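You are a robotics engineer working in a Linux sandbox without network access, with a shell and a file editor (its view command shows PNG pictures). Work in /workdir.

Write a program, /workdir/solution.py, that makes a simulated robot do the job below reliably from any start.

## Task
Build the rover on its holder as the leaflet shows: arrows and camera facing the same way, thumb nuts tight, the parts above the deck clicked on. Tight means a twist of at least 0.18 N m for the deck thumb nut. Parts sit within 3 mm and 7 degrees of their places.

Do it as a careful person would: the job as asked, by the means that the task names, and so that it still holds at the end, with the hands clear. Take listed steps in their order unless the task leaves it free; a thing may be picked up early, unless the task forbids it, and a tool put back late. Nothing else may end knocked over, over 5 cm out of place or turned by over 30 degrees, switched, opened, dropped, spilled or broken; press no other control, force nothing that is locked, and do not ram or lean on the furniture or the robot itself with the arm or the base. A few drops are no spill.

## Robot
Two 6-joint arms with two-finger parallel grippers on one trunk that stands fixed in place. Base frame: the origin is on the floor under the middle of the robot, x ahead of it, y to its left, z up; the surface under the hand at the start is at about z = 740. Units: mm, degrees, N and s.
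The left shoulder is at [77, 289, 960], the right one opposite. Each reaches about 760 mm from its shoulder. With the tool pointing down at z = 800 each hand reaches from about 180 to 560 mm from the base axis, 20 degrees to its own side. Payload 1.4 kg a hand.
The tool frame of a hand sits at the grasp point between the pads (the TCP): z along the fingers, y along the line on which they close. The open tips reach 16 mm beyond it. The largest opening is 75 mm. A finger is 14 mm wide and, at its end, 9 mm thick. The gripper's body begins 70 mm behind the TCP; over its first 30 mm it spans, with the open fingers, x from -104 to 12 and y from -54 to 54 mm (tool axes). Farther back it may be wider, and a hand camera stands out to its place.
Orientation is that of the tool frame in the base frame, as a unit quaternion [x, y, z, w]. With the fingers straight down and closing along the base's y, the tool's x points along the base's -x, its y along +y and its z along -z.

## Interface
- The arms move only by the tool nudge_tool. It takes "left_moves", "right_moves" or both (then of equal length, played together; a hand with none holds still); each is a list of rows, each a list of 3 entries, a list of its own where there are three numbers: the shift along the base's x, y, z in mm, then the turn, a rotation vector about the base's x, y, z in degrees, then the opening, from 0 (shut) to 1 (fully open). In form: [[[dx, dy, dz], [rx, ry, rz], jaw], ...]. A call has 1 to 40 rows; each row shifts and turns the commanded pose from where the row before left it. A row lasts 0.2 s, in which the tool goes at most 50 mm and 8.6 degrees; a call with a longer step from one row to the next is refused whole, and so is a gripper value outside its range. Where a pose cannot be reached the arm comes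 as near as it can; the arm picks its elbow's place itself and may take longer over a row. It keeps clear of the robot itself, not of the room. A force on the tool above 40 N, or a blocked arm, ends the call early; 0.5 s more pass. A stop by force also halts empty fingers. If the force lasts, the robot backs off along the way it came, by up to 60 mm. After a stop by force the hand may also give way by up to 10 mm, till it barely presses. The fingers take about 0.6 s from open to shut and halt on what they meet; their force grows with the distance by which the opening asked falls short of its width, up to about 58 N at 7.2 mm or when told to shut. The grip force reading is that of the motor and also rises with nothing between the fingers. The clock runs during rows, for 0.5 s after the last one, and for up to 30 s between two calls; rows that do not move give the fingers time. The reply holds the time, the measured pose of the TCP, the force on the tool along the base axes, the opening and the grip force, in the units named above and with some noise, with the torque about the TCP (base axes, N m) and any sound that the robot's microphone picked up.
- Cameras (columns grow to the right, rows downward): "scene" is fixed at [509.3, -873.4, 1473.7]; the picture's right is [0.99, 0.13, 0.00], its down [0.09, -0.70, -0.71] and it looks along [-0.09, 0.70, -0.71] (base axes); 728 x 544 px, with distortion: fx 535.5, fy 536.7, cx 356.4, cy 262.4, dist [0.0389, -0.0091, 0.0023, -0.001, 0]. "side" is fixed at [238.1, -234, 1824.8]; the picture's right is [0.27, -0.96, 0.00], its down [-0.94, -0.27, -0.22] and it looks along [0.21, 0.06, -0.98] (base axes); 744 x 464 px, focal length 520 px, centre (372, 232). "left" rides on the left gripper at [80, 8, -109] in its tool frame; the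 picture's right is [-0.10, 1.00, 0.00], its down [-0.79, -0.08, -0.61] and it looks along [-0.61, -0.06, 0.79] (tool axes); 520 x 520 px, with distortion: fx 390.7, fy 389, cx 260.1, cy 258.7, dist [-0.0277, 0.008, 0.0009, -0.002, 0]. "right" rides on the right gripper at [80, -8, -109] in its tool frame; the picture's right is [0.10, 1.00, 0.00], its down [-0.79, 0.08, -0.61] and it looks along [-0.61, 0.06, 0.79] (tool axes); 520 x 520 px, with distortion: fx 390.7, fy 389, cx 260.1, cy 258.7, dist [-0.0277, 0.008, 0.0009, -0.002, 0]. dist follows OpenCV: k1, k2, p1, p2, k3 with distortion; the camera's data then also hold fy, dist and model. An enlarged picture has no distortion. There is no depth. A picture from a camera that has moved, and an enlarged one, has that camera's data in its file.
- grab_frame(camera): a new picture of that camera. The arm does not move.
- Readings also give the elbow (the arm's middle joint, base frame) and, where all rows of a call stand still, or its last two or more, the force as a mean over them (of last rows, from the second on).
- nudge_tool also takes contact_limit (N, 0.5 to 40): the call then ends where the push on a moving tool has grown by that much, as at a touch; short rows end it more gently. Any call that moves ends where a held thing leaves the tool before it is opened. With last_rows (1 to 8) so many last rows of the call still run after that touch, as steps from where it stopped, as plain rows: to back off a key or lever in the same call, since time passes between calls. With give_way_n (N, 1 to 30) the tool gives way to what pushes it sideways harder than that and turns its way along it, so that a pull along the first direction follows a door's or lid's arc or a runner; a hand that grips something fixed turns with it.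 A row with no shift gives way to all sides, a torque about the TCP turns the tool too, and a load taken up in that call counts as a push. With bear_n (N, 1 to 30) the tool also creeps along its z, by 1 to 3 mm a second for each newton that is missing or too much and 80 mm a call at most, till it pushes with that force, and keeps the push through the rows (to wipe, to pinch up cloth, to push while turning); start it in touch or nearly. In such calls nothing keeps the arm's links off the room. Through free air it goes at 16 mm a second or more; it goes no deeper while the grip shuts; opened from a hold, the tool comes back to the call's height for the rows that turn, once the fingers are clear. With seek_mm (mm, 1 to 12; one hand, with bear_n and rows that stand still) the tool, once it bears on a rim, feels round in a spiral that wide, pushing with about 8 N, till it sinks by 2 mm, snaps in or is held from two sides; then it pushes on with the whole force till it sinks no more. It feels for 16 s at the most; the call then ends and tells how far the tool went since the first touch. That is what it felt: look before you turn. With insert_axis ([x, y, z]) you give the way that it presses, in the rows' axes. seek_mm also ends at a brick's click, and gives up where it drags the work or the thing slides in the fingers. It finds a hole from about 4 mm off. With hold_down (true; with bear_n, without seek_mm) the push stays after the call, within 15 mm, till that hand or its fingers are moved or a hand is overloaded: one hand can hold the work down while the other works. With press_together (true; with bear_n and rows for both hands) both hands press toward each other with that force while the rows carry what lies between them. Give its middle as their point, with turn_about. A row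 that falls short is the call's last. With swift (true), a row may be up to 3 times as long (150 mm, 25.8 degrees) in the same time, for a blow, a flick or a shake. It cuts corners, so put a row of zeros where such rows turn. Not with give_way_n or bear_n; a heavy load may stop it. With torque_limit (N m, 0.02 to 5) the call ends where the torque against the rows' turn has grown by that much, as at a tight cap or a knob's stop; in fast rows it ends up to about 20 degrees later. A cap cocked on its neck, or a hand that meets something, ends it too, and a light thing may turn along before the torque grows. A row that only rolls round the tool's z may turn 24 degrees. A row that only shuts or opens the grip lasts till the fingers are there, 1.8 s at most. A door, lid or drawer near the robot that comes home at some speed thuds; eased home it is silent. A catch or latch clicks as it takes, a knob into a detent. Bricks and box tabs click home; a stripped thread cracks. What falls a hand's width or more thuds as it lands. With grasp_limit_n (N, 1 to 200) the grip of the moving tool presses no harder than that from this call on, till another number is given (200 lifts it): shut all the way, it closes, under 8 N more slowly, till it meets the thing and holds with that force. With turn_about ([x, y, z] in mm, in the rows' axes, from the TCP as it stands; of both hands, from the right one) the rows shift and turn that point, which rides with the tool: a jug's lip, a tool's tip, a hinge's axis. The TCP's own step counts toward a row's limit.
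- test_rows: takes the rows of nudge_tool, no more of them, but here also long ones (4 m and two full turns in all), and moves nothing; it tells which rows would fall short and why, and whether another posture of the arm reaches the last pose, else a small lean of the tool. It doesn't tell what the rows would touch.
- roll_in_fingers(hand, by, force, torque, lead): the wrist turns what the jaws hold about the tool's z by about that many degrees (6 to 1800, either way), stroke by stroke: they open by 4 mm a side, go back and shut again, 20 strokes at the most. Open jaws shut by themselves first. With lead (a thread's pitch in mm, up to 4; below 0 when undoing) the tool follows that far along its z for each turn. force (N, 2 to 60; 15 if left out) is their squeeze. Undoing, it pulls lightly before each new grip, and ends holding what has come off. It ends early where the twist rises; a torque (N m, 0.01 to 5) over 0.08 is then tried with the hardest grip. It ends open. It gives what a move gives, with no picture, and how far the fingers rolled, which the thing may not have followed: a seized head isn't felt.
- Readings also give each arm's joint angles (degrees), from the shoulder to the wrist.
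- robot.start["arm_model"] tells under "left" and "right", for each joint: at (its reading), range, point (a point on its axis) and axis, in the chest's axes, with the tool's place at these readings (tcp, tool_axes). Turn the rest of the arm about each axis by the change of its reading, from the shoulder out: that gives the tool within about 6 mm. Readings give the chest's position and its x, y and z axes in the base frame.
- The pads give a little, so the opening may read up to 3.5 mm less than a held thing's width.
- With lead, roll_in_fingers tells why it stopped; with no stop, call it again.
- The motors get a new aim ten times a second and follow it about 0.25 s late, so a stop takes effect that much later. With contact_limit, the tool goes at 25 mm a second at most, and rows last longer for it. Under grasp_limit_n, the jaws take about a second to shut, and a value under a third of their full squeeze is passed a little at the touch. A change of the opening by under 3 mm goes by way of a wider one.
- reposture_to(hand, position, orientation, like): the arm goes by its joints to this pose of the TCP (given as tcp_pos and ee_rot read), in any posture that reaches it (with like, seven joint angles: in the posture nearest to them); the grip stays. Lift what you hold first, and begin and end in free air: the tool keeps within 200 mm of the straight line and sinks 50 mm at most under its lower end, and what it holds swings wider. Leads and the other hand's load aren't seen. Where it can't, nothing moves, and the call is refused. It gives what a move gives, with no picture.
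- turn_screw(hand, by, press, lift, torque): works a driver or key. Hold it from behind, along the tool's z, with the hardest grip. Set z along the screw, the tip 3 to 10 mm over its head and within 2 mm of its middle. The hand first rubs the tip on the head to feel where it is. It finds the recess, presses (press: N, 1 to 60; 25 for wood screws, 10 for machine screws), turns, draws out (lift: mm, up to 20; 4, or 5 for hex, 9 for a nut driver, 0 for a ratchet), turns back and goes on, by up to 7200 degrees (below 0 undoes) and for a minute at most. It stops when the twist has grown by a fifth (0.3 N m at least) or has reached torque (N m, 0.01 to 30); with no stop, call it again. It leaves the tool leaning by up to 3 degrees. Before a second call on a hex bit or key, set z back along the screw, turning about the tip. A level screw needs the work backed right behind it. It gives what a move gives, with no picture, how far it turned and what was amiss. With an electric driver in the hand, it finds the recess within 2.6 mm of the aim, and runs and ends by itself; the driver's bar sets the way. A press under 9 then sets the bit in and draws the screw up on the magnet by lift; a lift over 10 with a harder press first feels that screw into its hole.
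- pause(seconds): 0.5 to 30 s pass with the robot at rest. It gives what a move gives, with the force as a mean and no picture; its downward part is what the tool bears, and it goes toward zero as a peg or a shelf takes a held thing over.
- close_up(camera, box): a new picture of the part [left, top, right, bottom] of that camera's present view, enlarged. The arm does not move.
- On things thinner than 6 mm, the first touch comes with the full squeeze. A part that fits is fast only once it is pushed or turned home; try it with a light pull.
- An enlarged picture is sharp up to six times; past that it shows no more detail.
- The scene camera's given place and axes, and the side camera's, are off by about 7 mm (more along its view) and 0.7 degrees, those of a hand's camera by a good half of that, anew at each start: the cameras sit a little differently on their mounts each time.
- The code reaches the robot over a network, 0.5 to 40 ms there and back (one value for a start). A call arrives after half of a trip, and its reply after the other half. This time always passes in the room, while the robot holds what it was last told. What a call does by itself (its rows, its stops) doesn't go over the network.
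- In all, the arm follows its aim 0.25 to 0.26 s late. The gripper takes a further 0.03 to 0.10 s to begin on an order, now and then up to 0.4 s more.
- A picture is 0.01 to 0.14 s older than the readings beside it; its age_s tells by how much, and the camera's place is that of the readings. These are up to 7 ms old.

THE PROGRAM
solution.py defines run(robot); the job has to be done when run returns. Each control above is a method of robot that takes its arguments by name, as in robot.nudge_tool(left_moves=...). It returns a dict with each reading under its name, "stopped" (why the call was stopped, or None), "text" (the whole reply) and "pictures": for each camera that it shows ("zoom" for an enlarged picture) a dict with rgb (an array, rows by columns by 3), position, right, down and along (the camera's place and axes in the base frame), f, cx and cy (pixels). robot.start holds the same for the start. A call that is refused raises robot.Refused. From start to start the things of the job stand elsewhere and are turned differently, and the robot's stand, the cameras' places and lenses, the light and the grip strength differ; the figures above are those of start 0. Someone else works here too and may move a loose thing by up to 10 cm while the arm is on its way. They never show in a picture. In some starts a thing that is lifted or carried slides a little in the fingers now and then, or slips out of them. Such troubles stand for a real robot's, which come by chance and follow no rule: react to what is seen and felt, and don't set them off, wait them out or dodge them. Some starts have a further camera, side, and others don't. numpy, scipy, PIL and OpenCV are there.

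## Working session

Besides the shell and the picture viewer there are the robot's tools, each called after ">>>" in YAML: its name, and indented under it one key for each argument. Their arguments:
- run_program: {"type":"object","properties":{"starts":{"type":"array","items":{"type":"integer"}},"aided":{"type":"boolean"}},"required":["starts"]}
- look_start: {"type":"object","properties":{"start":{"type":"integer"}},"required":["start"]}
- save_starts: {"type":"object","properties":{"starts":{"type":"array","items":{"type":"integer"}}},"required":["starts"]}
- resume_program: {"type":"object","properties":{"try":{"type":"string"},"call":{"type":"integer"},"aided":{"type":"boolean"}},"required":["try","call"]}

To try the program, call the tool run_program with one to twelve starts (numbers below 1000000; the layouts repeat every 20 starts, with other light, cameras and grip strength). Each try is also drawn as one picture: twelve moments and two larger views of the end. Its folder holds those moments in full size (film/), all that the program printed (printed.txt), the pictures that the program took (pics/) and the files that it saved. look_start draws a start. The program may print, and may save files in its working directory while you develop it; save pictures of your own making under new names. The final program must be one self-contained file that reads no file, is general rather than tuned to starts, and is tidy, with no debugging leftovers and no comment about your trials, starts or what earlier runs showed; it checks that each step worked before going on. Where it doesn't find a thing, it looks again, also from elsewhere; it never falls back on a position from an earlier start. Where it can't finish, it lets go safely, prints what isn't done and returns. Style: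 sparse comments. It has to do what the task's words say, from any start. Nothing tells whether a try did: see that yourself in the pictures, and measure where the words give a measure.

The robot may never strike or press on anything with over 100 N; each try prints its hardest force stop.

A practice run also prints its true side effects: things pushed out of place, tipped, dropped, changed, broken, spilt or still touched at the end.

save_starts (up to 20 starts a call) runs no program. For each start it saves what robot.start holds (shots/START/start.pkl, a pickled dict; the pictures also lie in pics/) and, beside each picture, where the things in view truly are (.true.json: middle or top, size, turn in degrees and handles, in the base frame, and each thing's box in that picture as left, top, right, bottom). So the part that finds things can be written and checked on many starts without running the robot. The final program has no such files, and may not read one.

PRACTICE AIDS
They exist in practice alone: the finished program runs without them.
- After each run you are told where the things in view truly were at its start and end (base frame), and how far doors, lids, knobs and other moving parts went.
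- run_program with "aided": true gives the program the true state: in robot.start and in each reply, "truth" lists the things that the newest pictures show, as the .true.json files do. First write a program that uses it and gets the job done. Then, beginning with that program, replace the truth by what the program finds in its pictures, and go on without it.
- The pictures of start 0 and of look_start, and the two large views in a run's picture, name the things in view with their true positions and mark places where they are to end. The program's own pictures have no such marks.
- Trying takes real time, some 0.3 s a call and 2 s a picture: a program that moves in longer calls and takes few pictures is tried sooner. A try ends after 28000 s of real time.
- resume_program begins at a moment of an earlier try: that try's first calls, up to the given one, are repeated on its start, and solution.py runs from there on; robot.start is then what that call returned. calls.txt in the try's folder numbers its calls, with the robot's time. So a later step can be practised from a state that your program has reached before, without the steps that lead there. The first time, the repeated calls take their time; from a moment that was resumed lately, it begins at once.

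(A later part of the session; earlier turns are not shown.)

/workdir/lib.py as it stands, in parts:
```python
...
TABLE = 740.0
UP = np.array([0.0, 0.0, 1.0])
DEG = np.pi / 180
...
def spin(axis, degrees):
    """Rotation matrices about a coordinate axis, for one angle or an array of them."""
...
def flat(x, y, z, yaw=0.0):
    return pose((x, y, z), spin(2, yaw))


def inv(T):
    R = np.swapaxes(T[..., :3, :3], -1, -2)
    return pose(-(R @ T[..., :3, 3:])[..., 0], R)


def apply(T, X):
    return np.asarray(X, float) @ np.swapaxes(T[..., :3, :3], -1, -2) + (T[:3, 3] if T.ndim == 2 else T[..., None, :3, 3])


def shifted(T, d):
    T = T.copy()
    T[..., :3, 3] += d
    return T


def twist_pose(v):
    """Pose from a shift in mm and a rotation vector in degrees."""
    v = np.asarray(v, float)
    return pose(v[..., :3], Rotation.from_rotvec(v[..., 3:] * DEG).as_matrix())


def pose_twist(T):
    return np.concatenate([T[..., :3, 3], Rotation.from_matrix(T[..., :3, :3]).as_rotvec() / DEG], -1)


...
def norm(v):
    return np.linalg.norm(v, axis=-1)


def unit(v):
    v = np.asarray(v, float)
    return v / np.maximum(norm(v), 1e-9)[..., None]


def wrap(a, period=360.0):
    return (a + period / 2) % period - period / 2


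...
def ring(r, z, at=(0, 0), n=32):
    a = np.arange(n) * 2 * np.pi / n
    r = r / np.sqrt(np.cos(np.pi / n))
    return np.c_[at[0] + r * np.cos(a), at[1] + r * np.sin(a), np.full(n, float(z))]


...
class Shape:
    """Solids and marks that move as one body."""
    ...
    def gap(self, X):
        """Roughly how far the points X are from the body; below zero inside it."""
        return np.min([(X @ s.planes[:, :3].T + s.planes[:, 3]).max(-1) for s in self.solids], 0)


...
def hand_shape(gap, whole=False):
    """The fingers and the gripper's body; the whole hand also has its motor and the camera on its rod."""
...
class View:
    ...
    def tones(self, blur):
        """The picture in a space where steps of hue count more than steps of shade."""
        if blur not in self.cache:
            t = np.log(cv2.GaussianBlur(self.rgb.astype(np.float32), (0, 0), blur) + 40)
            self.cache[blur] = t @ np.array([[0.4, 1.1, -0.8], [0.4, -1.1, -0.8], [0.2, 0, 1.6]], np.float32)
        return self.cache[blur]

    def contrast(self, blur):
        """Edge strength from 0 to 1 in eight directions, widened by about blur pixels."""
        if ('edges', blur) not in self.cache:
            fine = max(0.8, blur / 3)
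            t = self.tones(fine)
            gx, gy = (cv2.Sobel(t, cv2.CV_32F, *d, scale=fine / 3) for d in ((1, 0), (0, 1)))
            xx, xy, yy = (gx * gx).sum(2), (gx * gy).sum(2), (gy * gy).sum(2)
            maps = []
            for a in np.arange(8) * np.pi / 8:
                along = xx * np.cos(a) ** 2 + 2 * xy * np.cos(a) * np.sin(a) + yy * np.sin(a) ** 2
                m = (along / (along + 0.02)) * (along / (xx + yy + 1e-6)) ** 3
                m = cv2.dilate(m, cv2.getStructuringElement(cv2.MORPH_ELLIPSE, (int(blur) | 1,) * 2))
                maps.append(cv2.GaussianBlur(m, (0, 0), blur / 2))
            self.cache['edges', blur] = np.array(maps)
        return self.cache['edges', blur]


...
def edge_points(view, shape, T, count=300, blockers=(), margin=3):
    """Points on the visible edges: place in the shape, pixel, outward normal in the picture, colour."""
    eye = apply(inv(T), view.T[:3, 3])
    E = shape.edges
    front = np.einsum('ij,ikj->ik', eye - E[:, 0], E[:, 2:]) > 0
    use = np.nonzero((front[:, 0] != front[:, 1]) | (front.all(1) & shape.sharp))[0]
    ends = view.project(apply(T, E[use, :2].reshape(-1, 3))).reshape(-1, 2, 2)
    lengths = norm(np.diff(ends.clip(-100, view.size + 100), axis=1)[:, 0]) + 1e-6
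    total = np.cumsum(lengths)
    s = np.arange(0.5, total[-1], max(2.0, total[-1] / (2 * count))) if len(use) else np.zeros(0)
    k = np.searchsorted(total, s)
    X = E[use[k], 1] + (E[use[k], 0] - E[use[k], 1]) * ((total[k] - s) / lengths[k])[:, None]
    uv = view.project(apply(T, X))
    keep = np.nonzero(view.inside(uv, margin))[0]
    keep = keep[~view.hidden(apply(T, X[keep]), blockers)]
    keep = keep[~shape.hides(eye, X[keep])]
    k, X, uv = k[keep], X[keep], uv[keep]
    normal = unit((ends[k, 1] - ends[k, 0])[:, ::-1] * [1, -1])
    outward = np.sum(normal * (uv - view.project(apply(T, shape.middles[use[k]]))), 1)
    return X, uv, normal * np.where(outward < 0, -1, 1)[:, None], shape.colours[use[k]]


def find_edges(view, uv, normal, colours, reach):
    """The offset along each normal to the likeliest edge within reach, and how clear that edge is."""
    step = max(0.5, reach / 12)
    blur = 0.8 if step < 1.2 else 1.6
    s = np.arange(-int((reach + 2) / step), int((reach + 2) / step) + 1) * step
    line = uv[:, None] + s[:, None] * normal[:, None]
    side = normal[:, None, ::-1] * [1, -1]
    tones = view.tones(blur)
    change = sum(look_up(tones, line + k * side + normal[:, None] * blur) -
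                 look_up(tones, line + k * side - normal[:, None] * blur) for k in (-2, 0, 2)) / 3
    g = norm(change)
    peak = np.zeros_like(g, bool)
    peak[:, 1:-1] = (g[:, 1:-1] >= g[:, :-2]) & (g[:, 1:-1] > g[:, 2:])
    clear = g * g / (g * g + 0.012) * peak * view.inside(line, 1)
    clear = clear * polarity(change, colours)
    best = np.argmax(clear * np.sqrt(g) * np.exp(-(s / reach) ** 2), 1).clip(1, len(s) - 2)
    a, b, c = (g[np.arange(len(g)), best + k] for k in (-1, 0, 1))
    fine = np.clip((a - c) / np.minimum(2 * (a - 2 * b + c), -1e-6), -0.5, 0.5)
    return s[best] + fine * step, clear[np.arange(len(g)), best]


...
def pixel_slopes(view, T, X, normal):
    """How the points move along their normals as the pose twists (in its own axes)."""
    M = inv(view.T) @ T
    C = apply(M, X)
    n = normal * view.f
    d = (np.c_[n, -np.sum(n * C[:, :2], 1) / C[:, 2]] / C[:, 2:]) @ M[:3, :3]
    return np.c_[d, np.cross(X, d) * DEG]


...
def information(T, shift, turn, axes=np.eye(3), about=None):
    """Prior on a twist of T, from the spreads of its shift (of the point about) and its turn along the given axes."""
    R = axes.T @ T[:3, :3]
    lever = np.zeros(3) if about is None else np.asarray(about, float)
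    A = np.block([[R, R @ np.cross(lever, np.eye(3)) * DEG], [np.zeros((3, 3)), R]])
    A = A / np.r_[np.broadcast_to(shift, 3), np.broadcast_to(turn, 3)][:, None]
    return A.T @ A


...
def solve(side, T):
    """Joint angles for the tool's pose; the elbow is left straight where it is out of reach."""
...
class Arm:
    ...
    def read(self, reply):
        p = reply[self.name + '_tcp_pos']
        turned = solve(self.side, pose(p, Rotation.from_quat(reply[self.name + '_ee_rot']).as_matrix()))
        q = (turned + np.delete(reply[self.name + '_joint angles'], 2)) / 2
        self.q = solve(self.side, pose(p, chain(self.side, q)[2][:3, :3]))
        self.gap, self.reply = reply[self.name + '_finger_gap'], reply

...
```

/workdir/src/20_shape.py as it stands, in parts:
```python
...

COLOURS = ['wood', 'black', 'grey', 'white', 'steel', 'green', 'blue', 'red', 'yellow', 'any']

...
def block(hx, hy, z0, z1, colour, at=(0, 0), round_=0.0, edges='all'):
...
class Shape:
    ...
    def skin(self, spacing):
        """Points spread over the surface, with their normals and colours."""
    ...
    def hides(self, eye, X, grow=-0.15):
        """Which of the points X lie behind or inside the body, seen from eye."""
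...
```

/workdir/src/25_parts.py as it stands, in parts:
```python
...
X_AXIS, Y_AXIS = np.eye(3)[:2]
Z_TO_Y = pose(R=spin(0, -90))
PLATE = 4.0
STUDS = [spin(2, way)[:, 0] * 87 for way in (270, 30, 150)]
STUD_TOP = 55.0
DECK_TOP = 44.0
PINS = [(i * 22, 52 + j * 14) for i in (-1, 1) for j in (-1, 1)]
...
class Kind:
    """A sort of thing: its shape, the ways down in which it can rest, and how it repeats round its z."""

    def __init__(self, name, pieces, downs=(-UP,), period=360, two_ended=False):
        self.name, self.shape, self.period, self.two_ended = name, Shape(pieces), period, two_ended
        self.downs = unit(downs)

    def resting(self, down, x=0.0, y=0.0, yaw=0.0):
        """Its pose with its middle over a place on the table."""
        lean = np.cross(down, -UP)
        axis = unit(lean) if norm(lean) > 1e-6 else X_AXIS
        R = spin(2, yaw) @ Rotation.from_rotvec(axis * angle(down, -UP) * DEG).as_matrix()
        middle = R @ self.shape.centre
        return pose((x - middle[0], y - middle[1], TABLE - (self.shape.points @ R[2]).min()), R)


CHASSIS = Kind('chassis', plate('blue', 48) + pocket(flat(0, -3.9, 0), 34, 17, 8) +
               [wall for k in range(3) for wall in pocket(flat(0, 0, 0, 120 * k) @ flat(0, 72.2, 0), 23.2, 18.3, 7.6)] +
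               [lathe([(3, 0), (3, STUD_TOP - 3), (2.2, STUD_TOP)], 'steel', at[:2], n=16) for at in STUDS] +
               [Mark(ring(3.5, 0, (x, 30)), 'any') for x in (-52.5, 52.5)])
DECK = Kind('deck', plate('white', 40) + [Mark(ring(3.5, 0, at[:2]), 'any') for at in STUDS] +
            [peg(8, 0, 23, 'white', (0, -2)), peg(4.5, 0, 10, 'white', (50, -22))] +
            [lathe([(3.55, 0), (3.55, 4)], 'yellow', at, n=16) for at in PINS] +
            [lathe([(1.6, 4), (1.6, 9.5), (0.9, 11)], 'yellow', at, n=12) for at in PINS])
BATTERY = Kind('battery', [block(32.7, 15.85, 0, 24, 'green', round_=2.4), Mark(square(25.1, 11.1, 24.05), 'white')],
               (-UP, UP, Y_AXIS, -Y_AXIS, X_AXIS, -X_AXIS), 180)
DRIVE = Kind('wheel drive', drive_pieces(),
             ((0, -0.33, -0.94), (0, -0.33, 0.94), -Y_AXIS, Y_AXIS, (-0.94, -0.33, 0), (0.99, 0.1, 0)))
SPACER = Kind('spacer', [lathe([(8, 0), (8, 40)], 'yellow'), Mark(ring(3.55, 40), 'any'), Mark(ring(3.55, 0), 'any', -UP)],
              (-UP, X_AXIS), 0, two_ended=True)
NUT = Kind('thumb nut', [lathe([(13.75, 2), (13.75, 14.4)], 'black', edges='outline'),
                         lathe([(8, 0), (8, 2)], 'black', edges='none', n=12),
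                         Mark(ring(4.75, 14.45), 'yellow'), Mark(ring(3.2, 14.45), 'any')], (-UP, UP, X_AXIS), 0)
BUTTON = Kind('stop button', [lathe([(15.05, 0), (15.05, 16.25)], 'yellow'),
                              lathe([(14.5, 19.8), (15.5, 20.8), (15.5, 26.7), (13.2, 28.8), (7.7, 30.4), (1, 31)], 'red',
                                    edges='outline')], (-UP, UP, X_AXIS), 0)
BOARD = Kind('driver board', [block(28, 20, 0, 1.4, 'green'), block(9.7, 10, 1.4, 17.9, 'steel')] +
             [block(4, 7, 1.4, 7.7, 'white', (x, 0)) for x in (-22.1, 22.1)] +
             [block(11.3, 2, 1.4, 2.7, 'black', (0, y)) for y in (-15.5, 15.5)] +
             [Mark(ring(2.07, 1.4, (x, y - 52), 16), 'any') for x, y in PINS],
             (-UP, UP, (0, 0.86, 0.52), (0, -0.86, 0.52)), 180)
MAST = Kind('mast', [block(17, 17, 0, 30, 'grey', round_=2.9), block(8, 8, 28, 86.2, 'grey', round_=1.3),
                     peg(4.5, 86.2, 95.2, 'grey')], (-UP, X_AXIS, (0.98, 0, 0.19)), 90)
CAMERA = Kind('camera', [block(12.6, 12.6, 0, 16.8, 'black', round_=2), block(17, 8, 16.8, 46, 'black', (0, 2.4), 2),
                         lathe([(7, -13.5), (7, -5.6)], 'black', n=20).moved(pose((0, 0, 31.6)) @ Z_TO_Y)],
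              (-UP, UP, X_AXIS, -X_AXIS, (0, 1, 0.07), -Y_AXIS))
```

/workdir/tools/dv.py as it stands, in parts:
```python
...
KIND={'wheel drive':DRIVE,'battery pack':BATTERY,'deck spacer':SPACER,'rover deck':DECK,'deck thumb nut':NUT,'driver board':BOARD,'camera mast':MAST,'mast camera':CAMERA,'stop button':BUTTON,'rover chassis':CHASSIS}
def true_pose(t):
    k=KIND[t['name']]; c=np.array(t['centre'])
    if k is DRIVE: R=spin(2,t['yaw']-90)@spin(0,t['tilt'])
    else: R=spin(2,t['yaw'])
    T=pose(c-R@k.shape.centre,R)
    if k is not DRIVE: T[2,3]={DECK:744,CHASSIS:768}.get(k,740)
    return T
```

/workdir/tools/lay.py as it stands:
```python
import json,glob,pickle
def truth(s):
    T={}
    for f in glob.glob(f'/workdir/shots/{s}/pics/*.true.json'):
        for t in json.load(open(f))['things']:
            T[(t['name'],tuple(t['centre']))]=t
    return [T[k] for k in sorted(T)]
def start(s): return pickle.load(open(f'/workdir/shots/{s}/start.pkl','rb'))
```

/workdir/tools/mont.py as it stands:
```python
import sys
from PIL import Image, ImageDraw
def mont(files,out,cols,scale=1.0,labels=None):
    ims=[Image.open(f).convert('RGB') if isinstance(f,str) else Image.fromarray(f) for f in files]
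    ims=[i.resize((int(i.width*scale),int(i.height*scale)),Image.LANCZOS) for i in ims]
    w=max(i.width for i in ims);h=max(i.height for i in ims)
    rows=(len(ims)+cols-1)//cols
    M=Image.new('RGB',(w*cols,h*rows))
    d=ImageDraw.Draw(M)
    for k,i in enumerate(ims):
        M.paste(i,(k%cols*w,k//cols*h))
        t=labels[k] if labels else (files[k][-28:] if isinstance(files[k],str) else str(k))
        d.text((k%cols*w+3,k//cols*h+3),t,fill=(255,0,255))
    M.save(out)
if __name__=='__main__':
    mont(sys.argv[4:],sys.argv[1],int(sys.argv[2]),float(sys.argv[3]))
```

View /workdir/v/a.png

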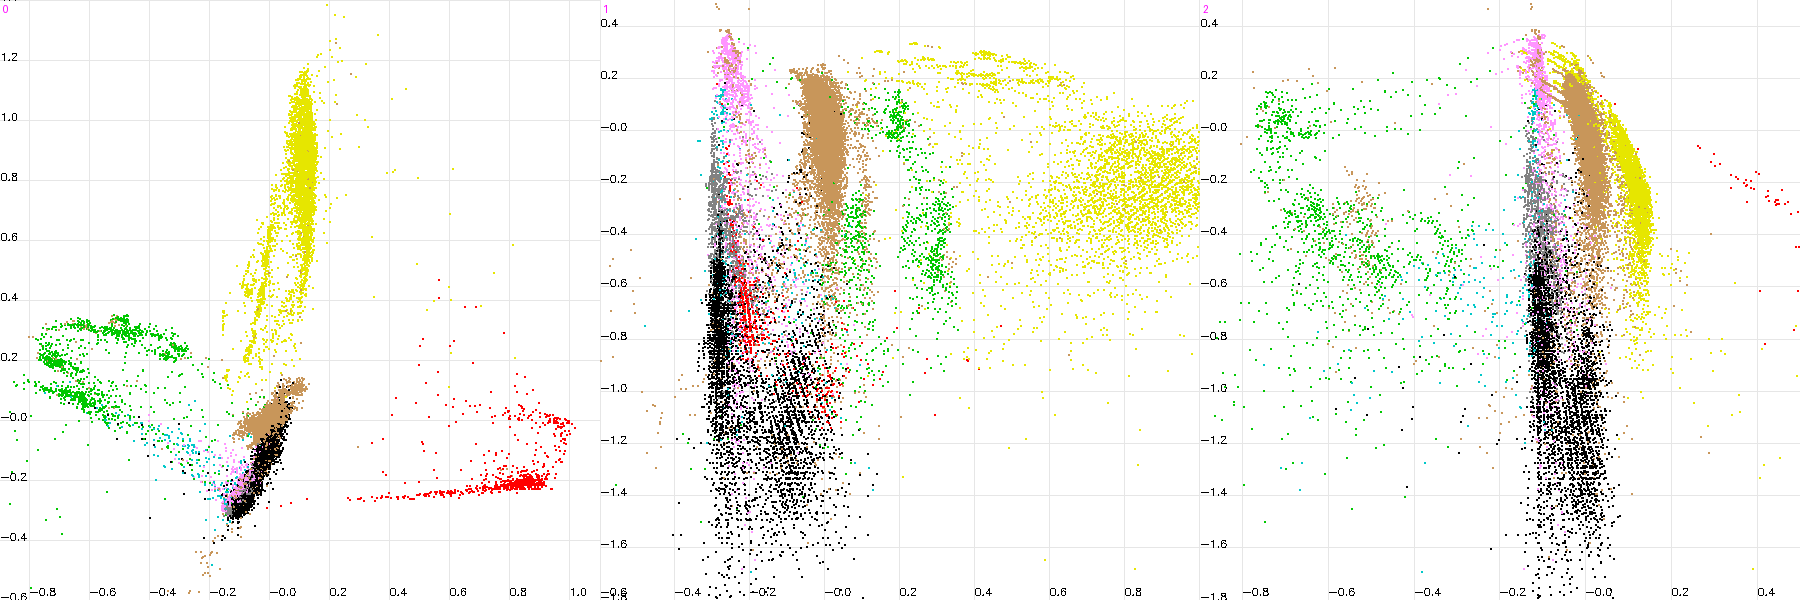

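```bash
cd /workdir; cat > src/30_fit.py <<'E'
# ---------------------------------------------------------------- fitting shapes to pictures

def ramp(x, low, high):
    return np.clip((x - low) / (high - low), 0, 1)


def hues(rgb):
    """Red against green, green against blue, and brightness, all as logarithms."""
    t = np.log(cv2.GaussianBlur(rgb.astype(np.float32), (0, 0), 0.8) + 8)
    return np.stack([t[..., 0] - t[..., 1], t[..., 1] - t[..., 2], t[..., 1]], -1)


def wood_hue(pictures):
    """The table's hues as one camera shows them."""
    h = np.vstack([hues(p['rgb'])[::4, ::4].reshape(-1, 3) for p in pictures])
    h = h[(h[:, 0] > 0.03) & (h[:, 0] < 0.3) & (h[:, 1] > 0.15) & (h[:, 1] < 0.5) & (h[:, 2] > 4.6)]
    return np.median(h, 0) if len(h) > 200 else np.array([0.13, 0.28, 5.2])


class View:
    """An undistorted picture, the camera's pose, its wood hues, and the (shape, pose) pairs that hide things in it."""

    def __init__(self, picture, T, wood, blockers=()):
        self.rgb, self.T, self.wood, self.blockers = picture['rgb'], T, wood, list(blockers)
        self.f = np.array([picture['f'], picture.get('fy', picture['f'])], float)
        self.c = np.array([picture['cx'], picture['cy']]) - 0.5
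        self.size = np.array(self.rgb.shape[1::-1])
        self.cache = {}

    def project(self, X):
        C = apply(inv(self.T), X)
        return C[..., :2] / np.maximum(C[..., 2:], 1.0) * self.f + self.c

    def rays(self, uv):
        d = (np.asarray(uv, float) - self.c) / self.f
        return np.concatenate([d, np.ones(d.shape[:-1] + (1,))], -1) @ self.T[:3, :3].T

    def at_height(self, uv, z):
        d = self.rays(uv)
        return self.T[:3, 3] + d * ((z - self.T[2, 3]) / np.minimum(d[..., 2:], -1e-3))

    def scale(self, X):
        return self.f[0] / max(apply(inv(self.T), X)[2], 1.0)

    def inside(self, uv, margin=0):
        return np.all((uv >= margin) & (uv <= self.size - 1 - margin), -1)

    def hidden(self, X, blockers=(), grow=1.0):
        out = np.zeros(len(X), bool)
        for shape, T in self.blockers + list(blockers):
            back = inv(T)
            out |= shape.hides(apply(back, self.T[:3, 3]), apply(back, X), grow)
        return out

    def cover(self, items, grow=0):
        """The pixels that the (shape, pose) pairs take up."""
        mask = np.zeros(self.rgb.shape[:2], np.uint8)
        for shape, T in items:
            for solid in shape.solids:
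                X = apply(T, solid.points)
                X = X[apply(inv(self.T), X)[:, 2] > 5]
                if len(X) > 2:
                    corners = self.project(X).clip(-9999, 9999).round().astype(np.int32)
                    cv2.fillConvexPoly(mask, cv2.convexHull(corners), 1)
        return cv2.dilate(mask, np.ones((2 * grow + 1,) * 2, np.uint8)) > 0

    def shares(self):
        """How far each pixel could be each of the colours, from 0 to 1."""
        if 'shares' not in self.cache:
            a, b, light = np.moveaxis(hues(self.rgb) - self.wood.astype(np.float32), -1, 0)
            woody = (np.abs(a) < 0.07) & (np.abs(b) < 0.06) & (light > -0.6)
            light = light - (np.percentile(light[woody], 65) - 0.04 if woody.mean() > 0.08 else 0)
            green, blue, red = ramp(-a, 0.2, 0.32) * ramp(b, -0.25, -0.1), ramp(-b, 0.42, 0.55), ramp(a, 0.25, 0.45)
            yellow = ramp(b, 0.15, 0.25) * ramp(a, -0.25, -0.18) * (1 - red)
            plain = np.clip(1 - green - blue - red - yellow, 0, 1)
            dark, pale = ramp(-light, 0.6, 0.9), ramp(-b, 0.07, 0.15)
            wood = plain * (1 - pale) * (1 - dark)
            self.cache['shares'] = np.array([
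                wood, plain * np.maximum(dark, pale * ramp(-light, 0.15, 0.45)),
                plain * pale * ramp(light, -1.2, -0.9) * ramp(-light, -0.2, 0.05), plain * pale * ramp(light, -0.9, -0.4),
                plain - wood, green, blue, red, yellow, wood * ramp(b + a, 0.1, 0.16), np.ones_like(a)], np.float32)
        return self.cache['shares']

    def tones(self, blur):
        """The picture in a space where steps of hue count more than steps of shade."""
        if blur not in self.cache:
            t = np.log(cv2.GaussianBlur(self.rgb.astype(np.float32), (0, 0), blur) + 40)
            self.cache[blur] = t @ np.array([[0.4, 1.1, -0.8], [0.4, -1.1, -0.8], [0.2, 0, 1.6]], np.float32)
        return self.cache[blur]

    def contrast(self, blur):
        """Edge strength from 0 to 1 in eight directions, widened by about blur pixels."""
        if ('edges', blur) not in self.cache:
            fine = max(0.8, blur / 3)
            t = self.tones(fine)
            gx, gy = (cv2.Sobel(t, cv2.CV_32F, *d, scale=fine / 3) for d in ((1, 0), (0, 1)))
            xx, xy, yy = (cv2.transform(product, np.ones((1, 3))) for product in (gx * gx, gx * gy, gy * gy))
            maps = []
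            for c, s in spin(2, np.arange(8) * 22.5)[:, :2, 0].tolist():
                along = xx * (c * c) + xy * (2 * c * s) + yy * (s * s)
                share = along / (xx + yy + 1e-6)
                m = along / (along + 0.02) * share * share * share
                m = cv2.dilate(m, cv2.getStructuringElement(cv2.MORPH_ELLIPSE, (int(blur) | 1,) * 2))
                maps.append(cv2.GaussianBlur(m, (0, 0), blur / 2))
            self.cache['edges', blur] = np.array(maps)
        return self.cache['edges', blur]


def look_up(image, uv):
    maps = uv.reshape(-1, 2).astype(np.float32)
    pad = -len(maps) % 256
    maps = np.vstack([maps, np.zeros((pad, 2), np.float32)]).reshape(-1, 256, 2)
    out = cv2.remap(image, maps, None, cv2.INTER_LINEAR, borderMode=cv2.BORDER_REPLICATE)
    return out.reshape((-1,) + image.shape[2:])[:uv.size // 2].reshape(uv.shape[:-1] + image.shape[2:])


def pick_pixels(view, maps, which, uv):
    u, v = (np.clip(uv[..., i].round().astype(int), 0, view.size[i] - 1) for i in (0, 1))
    return maps[which, v, u]


def edge_points(view, shape, T, count=300, blockers=(), margin=3):
    """Points on the visible edges: place in the shape, pixel, outward normal in the picture, colour."""
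    eye = apply(inv(T), view.T[:3, 3])
    E = shape.edges
    front = np.einsum('ij,ikj->ik', eye - E[:, 0], E[:, 2:]) > 0
    use = np.nonzero((front[:, 0] != front[:, 1]) | (front.all(1) & shape.sharp))[0]
    ends = view.project(apply(T, E[use, :2].reshape(-1, 3))).reshape(-1, 2, 2)
    lengths = norm(np.diff(ends.clip(-100, view.size + 100), axis=1)[:, 0]) + 1e-6
    total = np.cumsum(lengths)
    s = np.arange(0.5, total[-1], max(2.0, total[-1] / (2 * count))) if len(use) else np.zeros(0)
    k = np.searchsorted(total, s)
    X = E[use[k], 1] + (E[use[k], 0] - E[use[k], 1]) * ((total[k] - s) / lengths[k])[:, None]
    uv = view.project(apply(T, X))
    keep = np.nonzero(view.inside(uv, margin))[0]
    keep = keep[~view.hidden(apply(T, X[keep]), blockers)]
    keep = keep[~shape.hides(eye, X[keep])]
    k, X, uv = k[keep], X[keep], uv[keep]
    normal = unit((ends[k, 1] - ends[k, 0])[:, ::-1] * [1, -1])
    outward = np.sum(normal * (uv - view.project(apply(T, shape.middles[use[k]]))), 1)
    return X, uv, normal * np.where(outward < 0, -1, 1)[:, None], shape.colours[use[k]]


def face_points(view, shape, T):
    """Points on the faces turned to the camera: place in the world, colour, and the area in mm2 that each shows."""
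    spacing = shape.radius / 10
    X, normals, colours = shape.skin(spacing)
    eye = apply(inv(T), view.T[:3, 3])
    facing = np.sum(normals * unit(eye - X), 1)
    keep = np.nonzero((facing > 0.05) & (colours != COLOURS.index('any')))[0]
    keep = keep[~shape.hides(eye, X[keep])]
    return apply(T, X[keep]), colours[keep], facing[keep] * spacing ** 2


def find_edges(view, uv, normal, colours, reach):
    """The offset along each normal to the likeliest edge within reach, and how clear that edge is."""
    step = max(0.5, reach / 12)
    blur = 0.8 if step < 1.2 else 1.6
    s = np.arange(-int((reach + 2) / step), int((reach + 2) / step) + 1) * step
    line = uv[:, None] + s[:, None] * normal[:, None]
    side = normal[:, None, ::-1] * [1, -1]
    tones = view.tones(blur)
    g = norm(sum(look_up(tones, line + k * side + normal[:, None] * blur) -
                 look_up(tones, line + k * side - normal[:, None] * blur) for k in (-2, 0, 2)) / 3)
    peak = np.zeros_like(g, bool)
    peak[:, 1:-1] = (g[:, 1:-1] >= g[:, :-2]) & (g[:, 1:-1] > g[:, 2:])
    within = pick_pixels(view, view.shares(), colours[:, None], line - 2 * normal[:, None])
    clear = g * g / (g * g + 0.012) * peak * view.inside(line, 1) * (0.3 + 0.7 * within)
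    best = np.argmax(clear * np.sqrt(g) * np.exp(-(s / reach) ** 2), 1).clip(1, len(s) - 2)
    a, b, c = (g[np.arange(len(g)), best + k] for k in (-1, 0, 1))
    fine = np.clip((a - c) / np.minimum(2 * (a - 2 * b + c), -1e-6), -0.5, 0.5)
    return s[best] + fine * step, clear[np.arange(len(g)), best]


def pixel_slopes(view, T, X, normal):
    """How the points move along their normals as the pose twists (in its own axes)."""
    M = inv(view.T) @ T
    C = apply(M, X)
    n = normal * view.f
    d = (np.c_[n, -np.sum(n * C[:, :2], 1) / C[:, 2]] / C[:, 2:]) @ M[:3, :3]
    return np.c_[d, np.cross(X, d) * DEG]


def information(T, shift, turn, axes=np.eye(3), about=(0, 0, 0)):
    """Prior on a twist of T, from the spreads of its shift (of the point about) and its turn along the given axes."""
    R = axes.T @ T[:3, :3]
    A = np.block([[R, R @ np.cross(np.asarray(about, float), np.eye(3)) * DEG], [np.zeros((3, 3)), R]])
    A = A / np.r_[np.broadcast_to(shift, 3), np.broadcast_to(turn, 3)][:, None]
    return A.T @ A


class Fit:
    """A fitted pose, the picture's information on it, and the shares of its edges found, colours matched, faces seen."""

    def __init__(self, view, shape, T, blockers=(), info=np.zeros((6, 6)), found=0.0):
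        self.T, self.info, self.found = T, info, found
        X, colours, area = face_points(view, shape, T)
        uv = view.project(X)
        shown = area * (view.inside(uv) & ~view.hidden(X, blockers))
        self.area = shown.sum()
        self.seen = self.area / max(area.sum(), 1)
        self.match = shown @ pick_pixels(view, view.shares(), colours, uv) / max(self.area, 1)
        self.score = self.found * self.match


def refine(view, shape, T, prior, centre=None, blockers=(), reaches=(8, 5, 4, 3, 2.5), count=300):
    """Pull the shape's edges onto those in the view; prior is the information on a twist away from centre."""
    centre = T if centre is None else centre
    for reach in reaches:
        X, uv, normal, colours = edge_points(view, shape, T, count, blockers)
        if len(X) < 8:
            return Fit(view, shape, T, blockers)
        offset, clear = find_edges(view, uv, normal, colours, reach)
        J = pixel_slopes(view, T, X, normal)
        away, step = pose_twist(inv(centre) @ T), np.zeros(6)
        for width in np.array([1, 0.6, 0.4, 0.3]) * reach + 0.3:
            w = clear * min(1, 40 / len(X)) / (1 + ((offset - J @ step) / width) ** 2) ** 2 / (0.4 + 0.08 * reach) ** 2
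            info = J.T @ (J * w[:, None])
            step = np.linalg.solve(info + prior, J.T @ (w * offset) - prior @ away)
        T = T @ twist_pose(step)
    near = np.abs(offset - J @ step) < np.clip(0.4 * view.scale(T[:3, 3]), 1.0, 2.0)
    return Fit(view, shape, T, blockers, info, np.mean(np.minimum(2 * clear, 1) * near))


def slide(view, shape, poses, span, taken=(), level=True):
    """Shift each pose by up to span mm to where colours and edges suit best; gives the poses, the best first."""
    scale = view.scale(apply(poses[0], shape.centre))
    step = int(np.clip(max(span * scale / 16, shape.radius * scale / 50), 1, 8))
    blank = view.cover(view.blockers + list(taken))
    blank[[0, -1]] = blank[:, [0, -1]] = True
    shares = np.where(blank, np.float32(0.45), view.shares())
    edges = np.where(blank, np.float32(0.1), view.contrast(min(2 * step, 8)))
    g = np.arange(-int(span * scale / step), int(span * scale / step) + 1) * step

    def gather(maps, which, uv):
        u, v = (np.clip(uv[:, i, None].round().astype(int) + g, 0, view.size[i] - 1) for i in (0, 1))
        return maps[which[:, None, None], v[:, :, None], u[:, None, :]]

    bare = View(dict(rgb=view.rgb, f=view.f[0], fy=view.f[1], cx=view.c[0] + 0.5, cy=view.c[1] + 0.5), view.T, view.wood)
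    results = []
    for T in poses:
        X, colours, area = face_points(view, shape, T)
        _, uv, normal, _ = edge_points(bare, shape, T, 120, margin=-span * scale)
        if len(uv) < 8:
            continue
        which = np.round(np.arctan2(normal[:, 1], normal[:, 0]) * 8 / np.pi).astype(int) % 8
        score = gather(edges, which, uv).mean(0) + np.tensordot(area / area.sum(), gather(shares, colours, view.project(X)), 1)
        score *= 1 - 0.03 * (g[:, None] ** 2 + g ** 2) / (span * scale) ** 2
        j, i = np.unravel_index(np.argmax(score), score.shape)
        middle = apply(T, shape.centre)
        across = view.T[:3, :3] @ [g[i], g[j], 0] / view.scale(middle)
        moved = view.at_height(view.project(middle + across), middle[2]) - middle if level else across
        results.append((score[j, i], shifted(T, moved)))
    return [T for _, T in sorted(results, key=lambda r: -r[0])] or list(poses)


E
python3 - <<'E'
s=open('/workdir/src/20_shape.py').read()
s=s.replace("'red', 'yellow', 'any']","'red', 'yellow', 'beech', 'any']")
open('/workdir/src/20_shape.py','w').write(s)
E
cat > src/35_table.py <<'E'
# ---------------------------------------------------------------- what lies on the table

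CELL = 3.0
GRID = np.stack(np.meshgrid(np.arange(120, 900, CELL), np.arange(-880, 620, CELL), indexing='ij'), -1)
SHOULDERS = np.array([[60, 300], [60, -300]])
IN_REACH = norm(GRID[:, :, None] - SHOULDERS).min(-1) < 800


def disc(radius):
    return cv2.getStructuringElement(cv2.MORPH_ELLIPSE, (2 * int(radius / CELL) + 1,) * 2)


def regions(mask, least):
    """The connected parts of a map that cover at least so many mm2, the largest first."""
    _, labels, stats, _ = cv2.connectedComponentsWithStats(mask.astype(np.uint8))
    return [labels == k for k in np.argsort(-stats[:, 4]) if k and stats[k, 4] * CELL ** 2 >= least]


def on_map(layer, xy):
    index = np.clip(np.round((np.asarray(xy)[..., :2] - GRID[0, 0]) / CELL), 0, np.array(layer.shape) - 1).astype(int)
    return layer[index[..., 0], index[..., 1]]


class Map:
    """The colours that the views show on a level plane, leaving out what the known (shape, pose) pairs cover."""

    def __init__(self, views, known=(), z=TABLE):
        X = np.concatenate([GRID, np.full(GRID.shape[:2] + (1,), z)], -1)
        self.count = np.zeros(GRID.shape[:2], np.float32)
        total = np.zeros((len(COLOURS),) + GRID.shape[:2], np.float32)
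        self.bare = np.zeros(GRID.shape[:2], bool)
        for view in views:
            uv = view.project(X)
            use = view.inside(uv, 2) & (norm(X - view.T[:3, 3]) < 2.2 * (view.T[2, 3] - z))
            u, v = uv[use].round().astype(int).T
            shown = ~(view.cover(view.blockers, 8) | view.cover(known, int(4 * view.f[0] / (view.T[2, 3] - z))))[v, u]
            use[use] = shown
            shares = view.shares()[:, v[shown], u[shown]]
            total[:, use] += shares
            self.count[use] += 1
            self.bare[use] |= shares[0] > 0.6
        self.share = dict(zip(COLOURS, total / np.maximum(self.count, 1)))
        wood = cv2.morphologyEx(self.bare.astype(np.uint8), cv2.MORPH_OPEN, disc(12))
        self.table = np.zeros_like(wood)
        if wood.any():
            cv2.fillConvexPoly(self.table, cv2.convexHull(cv2.findNonZero(wood)), 1)
        self.table = self.table > 0
        self.covered = (self.count > 0) & ~self.bare & (cv2.erode(self.table.astype(np.uint8), disc(6)) > 0)

    def plates(self, colour):
        """The likeliest middles of a plate of this colour, the best first."""
        share = np.where(self.count > 0, 2 * self.share[colour] * self.table - 1, 0).astype(np.float32)
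        inner, outer = (cv2.filter2D(share, -1, disc(r).astype(np.float32)) for r in (95, 135))
        score = (inner - 0.8 * (outer - inner).clip(0)) / disc(95).sum() * IN_REACH
        places = []
        while score.max() > 0.05 and len(places) < 3:
            places.append(GRID[np.unravel_index(np.argmax(score), score.shape)])
            score[norm(GRID - places[-1]) < 120] = 0
        return places

    def fixtures(self):
        """The large things that aren't parts."""
        return cv2.morphologyEx(self.covered.astype(np.uint8), cv2.MORPH_OPEN, disc(45)) > 0

    def spots(self):
        """The middles of the small unexplained patches, each with the colours seen there."""
        large = cv2.dilate(self.fixtures().astype(np.uint8), disc(6)) > 0
        small = cv2.morphologyEx((self.covered & ~large & IN_REACH).astype(np.uint8), cv2.MORPH_OPEN, disc(3))
        return [(GRID[patch].mean(0), patch.sum() * CELL ** 2, {c: self.share[c][patch].mean() for c in COLOURS})
                for patch in regions(small, 110)]


E
cat >> tools/dv.py <<'E'
def survey_views(run):
    L=pickle.load(open(f'runs/{run}/log.pkl','rb')); P=[p for p in L if p['tag']=='survey']
    wood={h:wood_hue([p for p in P if p['arm']==h]) for h in('left','right')}
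    return [View(p,p['T'],wood[p['arm']],[(hand_shape(75),p['tool'])]) for p in P],L,wood
E
cat > /tmp/a.py <<'E'
from dv import *
from lay import truth
import time
ims=[]
for s in (0,1,3,4,5,7,8,9):
    V,L,wood=survey_views(f'015_start{s}'); t=time.time(); m=Map(V); 
    tr=truth(s); big=[(KIND[t['name']].shape,true_pose(t)) for t in tr if 'rover' in t['name']]
    print(s,np.array(m.plates('blue')).tolist(),np.array(m.plates('white')).tolist(),[t['centre'][:2] for t in tr if 'rover' in t['name']],round(time.time()-t,2))
    m=Map(V,big); im=np.zeros(m.bare.shape+(3,),'u1'); im[m.count>0]=90; im[m.bare]=(200,170,120); im[m.covered]=(0,0,255); im[m.fixtures()]=255
    im[Map(V,big,755).share['beech']>.5]=(255,100,0)
    for xy,area,c in m.spots(): cv2.circle(im,tuple(((xy-GRID[0,0])/CELL)[::-1].astype(int).tolist()),3,(0,255,0),-1)
    for t in tr: cv2.circle(im,tuple(((np.array(t['centre'][:2])-GRID[0,0])/CELL)[::-1].astype(int).tolist()),2,(255,0,0),-1)
    ims.append(im[::-1,::-1].copy())
mont(ims,'v/a.png',3,1.2)
E
./py /tmp/a.py
```

```text
0 [[474.0, -136.0], [858.0, 317.0]] [[426.0, -385.0], [765.0, -295.0], [795.0, -19.0]] [[450.0, -130.0], [420.0, -382.0]] 1.61
1 [[474.0, -136.0], [855.0, 317.0]] [[435.0, -430.0], [840.0, -292.0], [816.0, -40.0]] [[450.0, -130.0], [425.0, -425.0]] 1.14
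3 [[423.0, -238.0]] [[396.0, -487.0], [789.0, -130.0], [753.0, -406.0]] [[386.0, -483.0]] 1.21
4 [[447.0, 11.0]] [[258.0, -178.0], [780.0, -160.0], [609.0, -385.0]] [[438.0, 14.0], [258.0, -172.0]] 1.22
5 [[471.0, -133.0]] [[390.0, -403.0], [822.0, -226.0], [822.0, 59.0]] [[450.0, -130.0], [389.0, -399.0]] 1.19
7 [[474.0, -136.0], [855.0, 317.0]] [[414.0, -403.0], [831.0, -280.0], [813.0, -31.0]] [[450.0, -130.0], [406.0, -397.0]] 0.93
8 [[474.0, -238.0], [855.0, 218.0]] [[405.0, -580.0], [792.0, -187.0], [762.0, -460.0]] [[450.0, -230.0], [405.0, -577.0]] 1.21
9 [[474.0, -136.0]] [[444.0, -373.0], [792.0, -67.0], [834.0, -340.0]] [[450.0, -130.0], [441.0, -372.0]] 1.15
```

View /workdir/v/a.png

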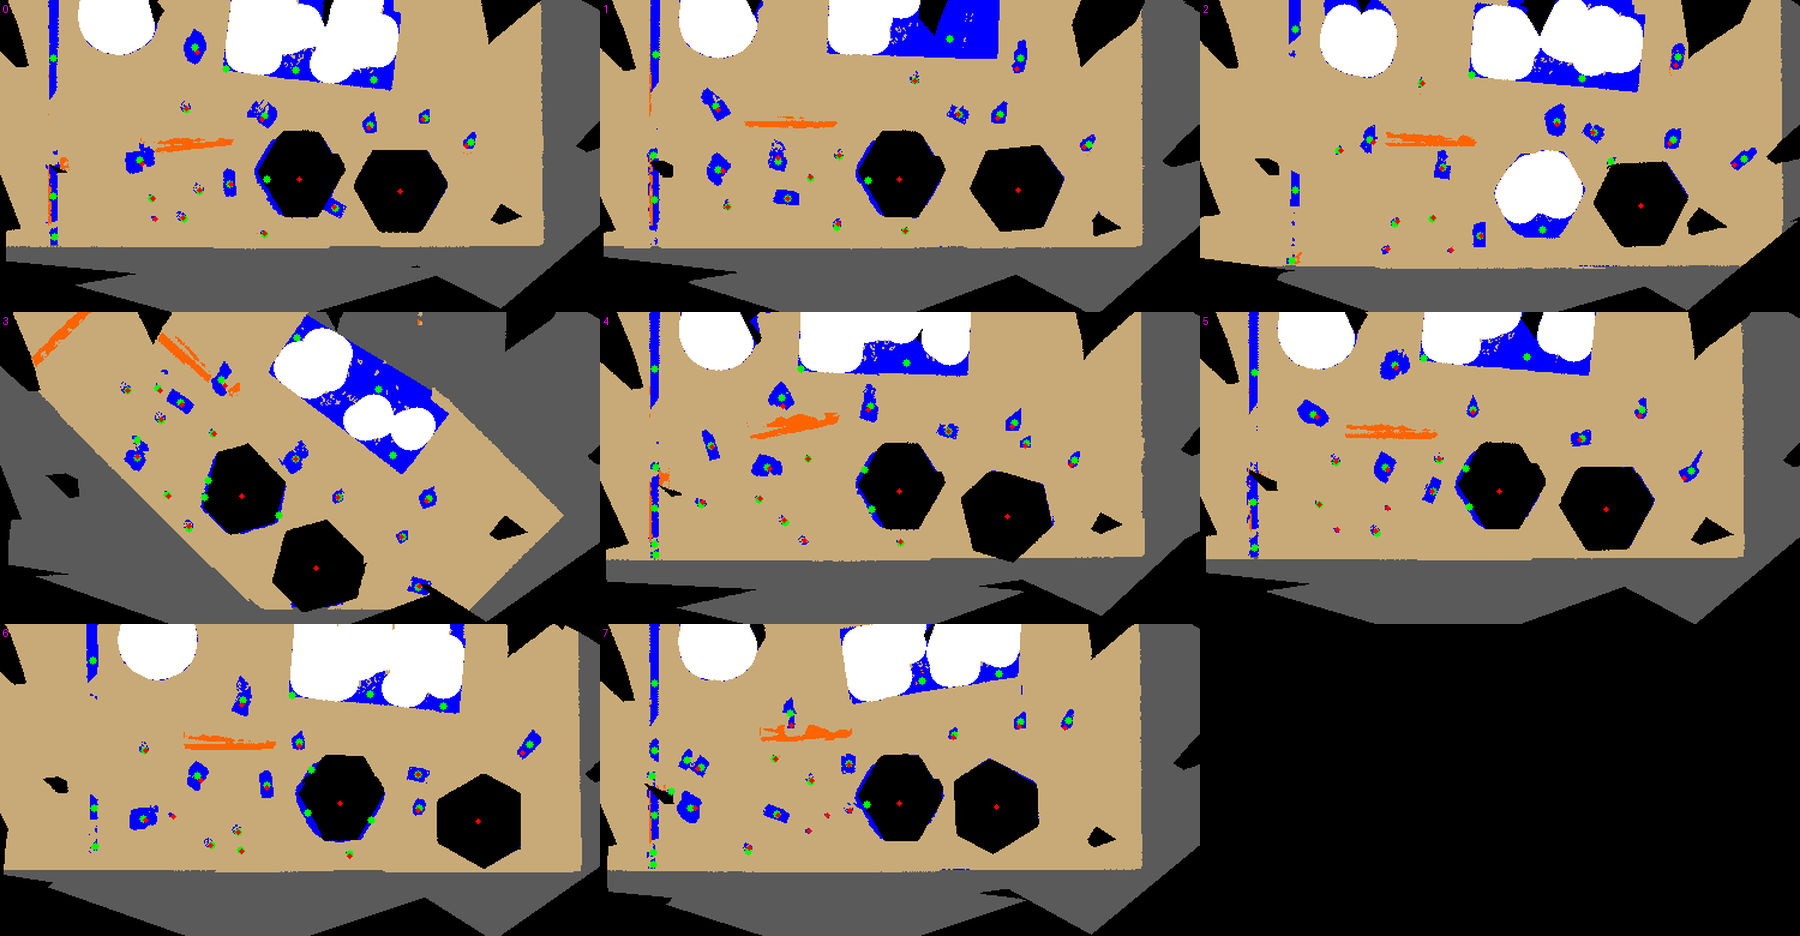

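```bash
cd /workdir; python3 - <<'E'
s=open('src/35_table.py').read()
a=s.index("    def fixtures(self)")
s=s[:a]+'''    def fixtures(self):
        """The large things that aren't parts, such as the leaflet."""
        whole = cv2.morphologyEx(self.covered.astype(np.uint8), cv2.MORPH_CLOSE, disc(6))
        core = cv2.morphologyEx(whole, cv2.MORPH_OPEN, disc(42))
        return (cv2.morphologyEx(whole, cv2.MORPH_OPEN, disc(9)) & cv2.dilate(core, disc(30))) > 0

    def spots(self, skip):
        """The middles of the small unexplained patches, each with its area and the colours seen there."""
        odd = (self.count > 0) & (self.share['wood'] + self.share['blue'] < 0.55) & self.table & IN_REACH
        odd = odd.astype(np.uint8) & (cv2.dilate(skip.astype(np.uint8), disc(9)) == 0)
        odd = cv2.morphologyEx(cv2.morphologyEx(odd, cv2.MORPH_CLOSE, disc(3)), cv2.MORPH_OPEN, disc(3))
        return [(GRID[patch].mean(0), patch.sum() * CELL ** 2, {c: self.share[c][patch].mean() for c in COLOURS})
                for patch in regions(odd, 110)]


def best_views(views, point, radius, taken=()):
    """The views that show the surroundings of a point, the clearest first."""
    X = point + np.vstack([ring(radius, 0, n=8), ring(radius / 2, radius / 2, n=4)])
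    marks = [np.mean(v.inside(v.project(X), 3) & ~v.hidden(X, taken, 3)) for v in views]
    worth = [m ** 4 / norm(v.T[:3, 3] - point) for m, v in zip(marks, views)]
    return [views[k] for k in np.argsort(worth)[::-1] if marks[k] > 0.4]


def lying(kind, T):
    """What is known of a thing's pose from its lying on the table."""
    loose = kind is DRIVE or T[2, 2] < 0.99
    return information(T, (8, 8, 6 if loose else 2.5), (10, 10, 12) if loose else (1, 1, 12), about=kind.shape.centre)


def search(view, kind, place, span, taken=(), fallen=False):
    """The best Fit of a thing of this kind that lies within span mm of a place on the table."""
    fits = []
    for k, down in enumerate(kind.downs if fallen else kind.downs[:1]):
        period = kind.period if abs(down[2]) == 1 else 360
        step = 6 if kind.shape.radius > 80 else 15
        poses = [kind.resting(down, *place[:2], yaw) for yaw in np.arange(0, period or 1, step)]
        if kind is DRIVE and k == 0:
            poses += [shifted(kind.resting(-UP, *place[:2], yaw), 4 * UP) for yaw in np.arange(0, 360, step)]
            poses += [shifted(kind.resting(unit([0, -0.55, -0.83]), *place[:2], yaw), 2 * UP) for yaw in np.arange(0, 360, step)]
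        elif kind is CHASSIS:
            poses = [shifted(T, (CHASSIS_TOP - T[2, 3]) * UP) for T in poses]
        fits += [settle(view, kind, T, taken) for T in slide(view, kind.shape, poses, span, taken)[:2 if fallen else 3]]
    best = max(fits, key=lambda fit: fit.score)
    if kind.alike:
        fits += [settle(view, kind, best.T @ flat(0, 0, 0, yaw), taken) for yaw in range(kind.alike, 360, kind.alike)]
    return max(fits, key=lambda fit: fit.score)


def settle(view, kind, T, taken=()):
    first = np.clip(0.12 * kind.shape.radius * view.scale(T[:3, 3]), 5, 16)
    return refine(view, kind.shape, T, lying(kind, T), blockers=taken, reaches=np.geomspace(first, 2.5, 6))


def gain(fit):
    return fit.area * (2 * fit.match - 1) * fit.found


def convincing(fit):
    return fit.found > 0.5 and fit.match > 0.72 and fit.seen > 0.45


'''
open('src/35_table.py','w').write(s)
s=open('src/25_parts.py').read()
s=s.replace("PLATE = 4.0\n","PLATE = 4.0\nCHASSIS_TOP = TABLE + 28\n")
s=s.replace('''    """A sort of thing: its shape, the ways down in which it can rest, and how it repeats round its z."""

    def __init__(self, name, pieces, downs=(-UP,), period=360, two_ended=False):
        self.name, self.shape, self.period, self.two_ended = name, Shape(pieces), period, two_ended
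''','''    """A sort of thing: its shape, the ways down in which it can rest, and the turns that leave it the same or alike."""

    def __init__(self, name, pieces, downs=(-UP,), period=360, alike=0, two_ended=False):
        self.name, self.shape, self.period, self.alike, self.two_ended = name, Shape(pieces), period, alike, two_ended
        self.colour = pieces[0].colour
''')
s=s.replace("for x in (-52.5, 52.5)])","for x in (-52.5, 52.5)], alike=60)").replace("at, n=12) for at in PINS])","at, n=12) for at in PINS], alike=60)").replace("(0, 1, 0.07), -Y_AXIS))","(0, 1, 0.07), -Y_AXIS), alike=180)")
s=s.rstrip('\n')+'''
REST = Kind('wheel rest', [block(115, 20, 0, 20, 'wood')], period=180)
KIT = {BATTERY: 1, DRIVE: 3, SPACER: 3, NUT: 3, BUTTON: 1, BOARD: 1, MAST: 1, CAMERA: 1}


'''
open('src/25_parts.py','w').write(s)
E
cat > /tmp/a.py <<'E'
from dv import *
from lay import truth
import time
ims=[]
for s in (0,1,2,3,4,5,7,8,9):
    V,L,wood=survey_views(f'015_start{s}'); t0=time.time(); m=Map(V); tr=truth(s); found=[]
    for kind in (CHASSIS,DECK):
        xy=Map(V,[],768 if kind is CHASSIS else 744).plates(kind.colour)[0]
        v=best_views(V,np.r_[xy,760],90)[0]; f=search(v,kind,xy,25); found.append((kind,f))
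    skip=Map(V,[(k.shape,f.T) for k,f in found]).fixtures(); rej=[]
    for rnd in range(2):
        known=[(k.shape,f.T) for k,f in found]
        for xy,area,col in Map(V,known,752).spots(skip):
            known=[(k.shape,f.T) for k,f in found]
            if any(sh.gap(apply(inv(T),[[*xy,752]]))[0]<3 for sh,T in known[2:]): continue
            near=[(sh,T) for sh,T in known if norm(T[:2,3]-xy)<sh.radius+110]
            vs=best_views(V,np.r_[xy,755],30,near)
            if not vs: continue
            fits=[(k,search(vs[0],k,xy,12+np.sqrt(area)/2,near)) for k in KIT if max(col[k.colour],col['red']*(k is BUTTON))>.12 and area>k.shape.radius**2*.15]
            if not fits: continue
            k,f=max(fits,key=lambda kf:gain(kf[1]))
            if convincing(f): found.append((k,f))
            elif rnd: rej.append((k.name[:5],xy.round().tolist(),round(f.found,2),round(f.match,2)))
    out=[]; left=[t for t in tr if t['name'] in KIND]
    for k,f in found:
        c=apply(f.T,k.shape.centre); t=[t for t in left if KIND[t['name']] is k and norm(c-t['centre'])<15]
        if t:
            left.remove(t[0]); e=pose_twist(inv(true_pose(t[0]))@f.T); a=abs(wrap(e[5],k.period)) if k.period else 0
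            if a>4 or norm(e[3:5])>5 and k.period or f.score<.6: out.append(f'{k.name} err {e.round().tolist()} {f.found:.2f} {f.match:.2f}')
        else: out.append(f'FALSE {k.name} {c.round()} {f.found:.2f} {f.match:.2f}')
    print(s,round(time.time()-t0),out,'MISSED',[(t['name'],t['centre']) for t in left],'rej',[(a,b,float(c),float(d)) for a,b,c,d in rej if c*d>.25])
E
./py /tmp/a.py
```

```text
0 63 ['driver board err [1.0, 1.0, -1.0, 0.0, 0.0, -180.0] 0.74 0.79'] MISSED [] rej [('camer', [371.0, 480.0], 0.4300000071525574, 0.59), ('camer', [530.0, 266.0], 0.6399999856948853, 0.94)]
1 71 [] MISSED [('wheel drive', [625.0, 325.0, 762.0])] rej [('wheel', [636.0, 328.0], 0.8399999737739563, 0.7)]
2 56 ['chassis err [1.0, 0.0, 0.0, 0.0, -0.0, 0.0] 0.59 0.98', 'wheel drive err [0.0, 4.0, -3.0, 1.0, 1.0, -0.0] 0.63 0.84', 'driver board err [-3.0, -1.0, -1.0, -0.0, -0.0, 180.0] 0.77 0.77'] MISSED [] rej []
3 58 ['FALSE chassis [ 401. -229.  793.] 0.63 0.99', 'FALSE camera [535. 382. 762.] 0.52 0.98', 'thumb nut err [-6.0, -0.0, -3.0, -0.0, 0.0, -4.0] 0.70 0.82', 'thumb nut err [3.0, 3.0, -3.0, -1.0, 0.0, -131.0] 0.68 0.88'] MISSED [('wheel drive', [545.0, 186.0, 766.0])] rej [('camer', [719.0, 380.0], 0.4699999988079071, 0.97), ('wheel', [546.0, 189.0], 0.3400000035762787, 0.79), ('mast', [665.0, -350.0], 0.3700000047683716, 0.7), ('camer', [847.0, 326.0], 0.3100000023841858, 0.92)]
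4 55 ['wheel drive err [-5.0, -1.0, -1.0, -0.0, 0.0, -0.0] 0.76 0.73'] MISSED [('driver board', [215.0, -429.0, 749.0])] rej [('mast', [421.0, 250.0], 0.28999999165534973, 0.99), ('drive', [216.0, -411.0], 0.6800000071525574, 0.68), ('camer', [173.0, -15.0], 0.3799999952316284, 0.85), ('thumb', [383.0, -83.0], 0.6600000262260437, 0.91)]
5 64 ['wheel drive err [-2.0, -3.0, -2.0, -12.0, 4.0, -0.0] 0.79 0.89'] MISSED [] rej []
7 69 [] MISSED [] rej []
8 48 [] MISSED [] rej [('camer', [572.0, 384.0], 0.5, 0.98), ('thumb', [420.0, -139.0], 0.5, 0.91)]
9 53 ['driver board err [-1.0, -1.0, -2.0, -0.0, -0.0, -1.0] 0.71 0.76'] MISSED [] rej [('thumb', [484.0, -25.0], 0.38999998569488525, 0.95)]
```

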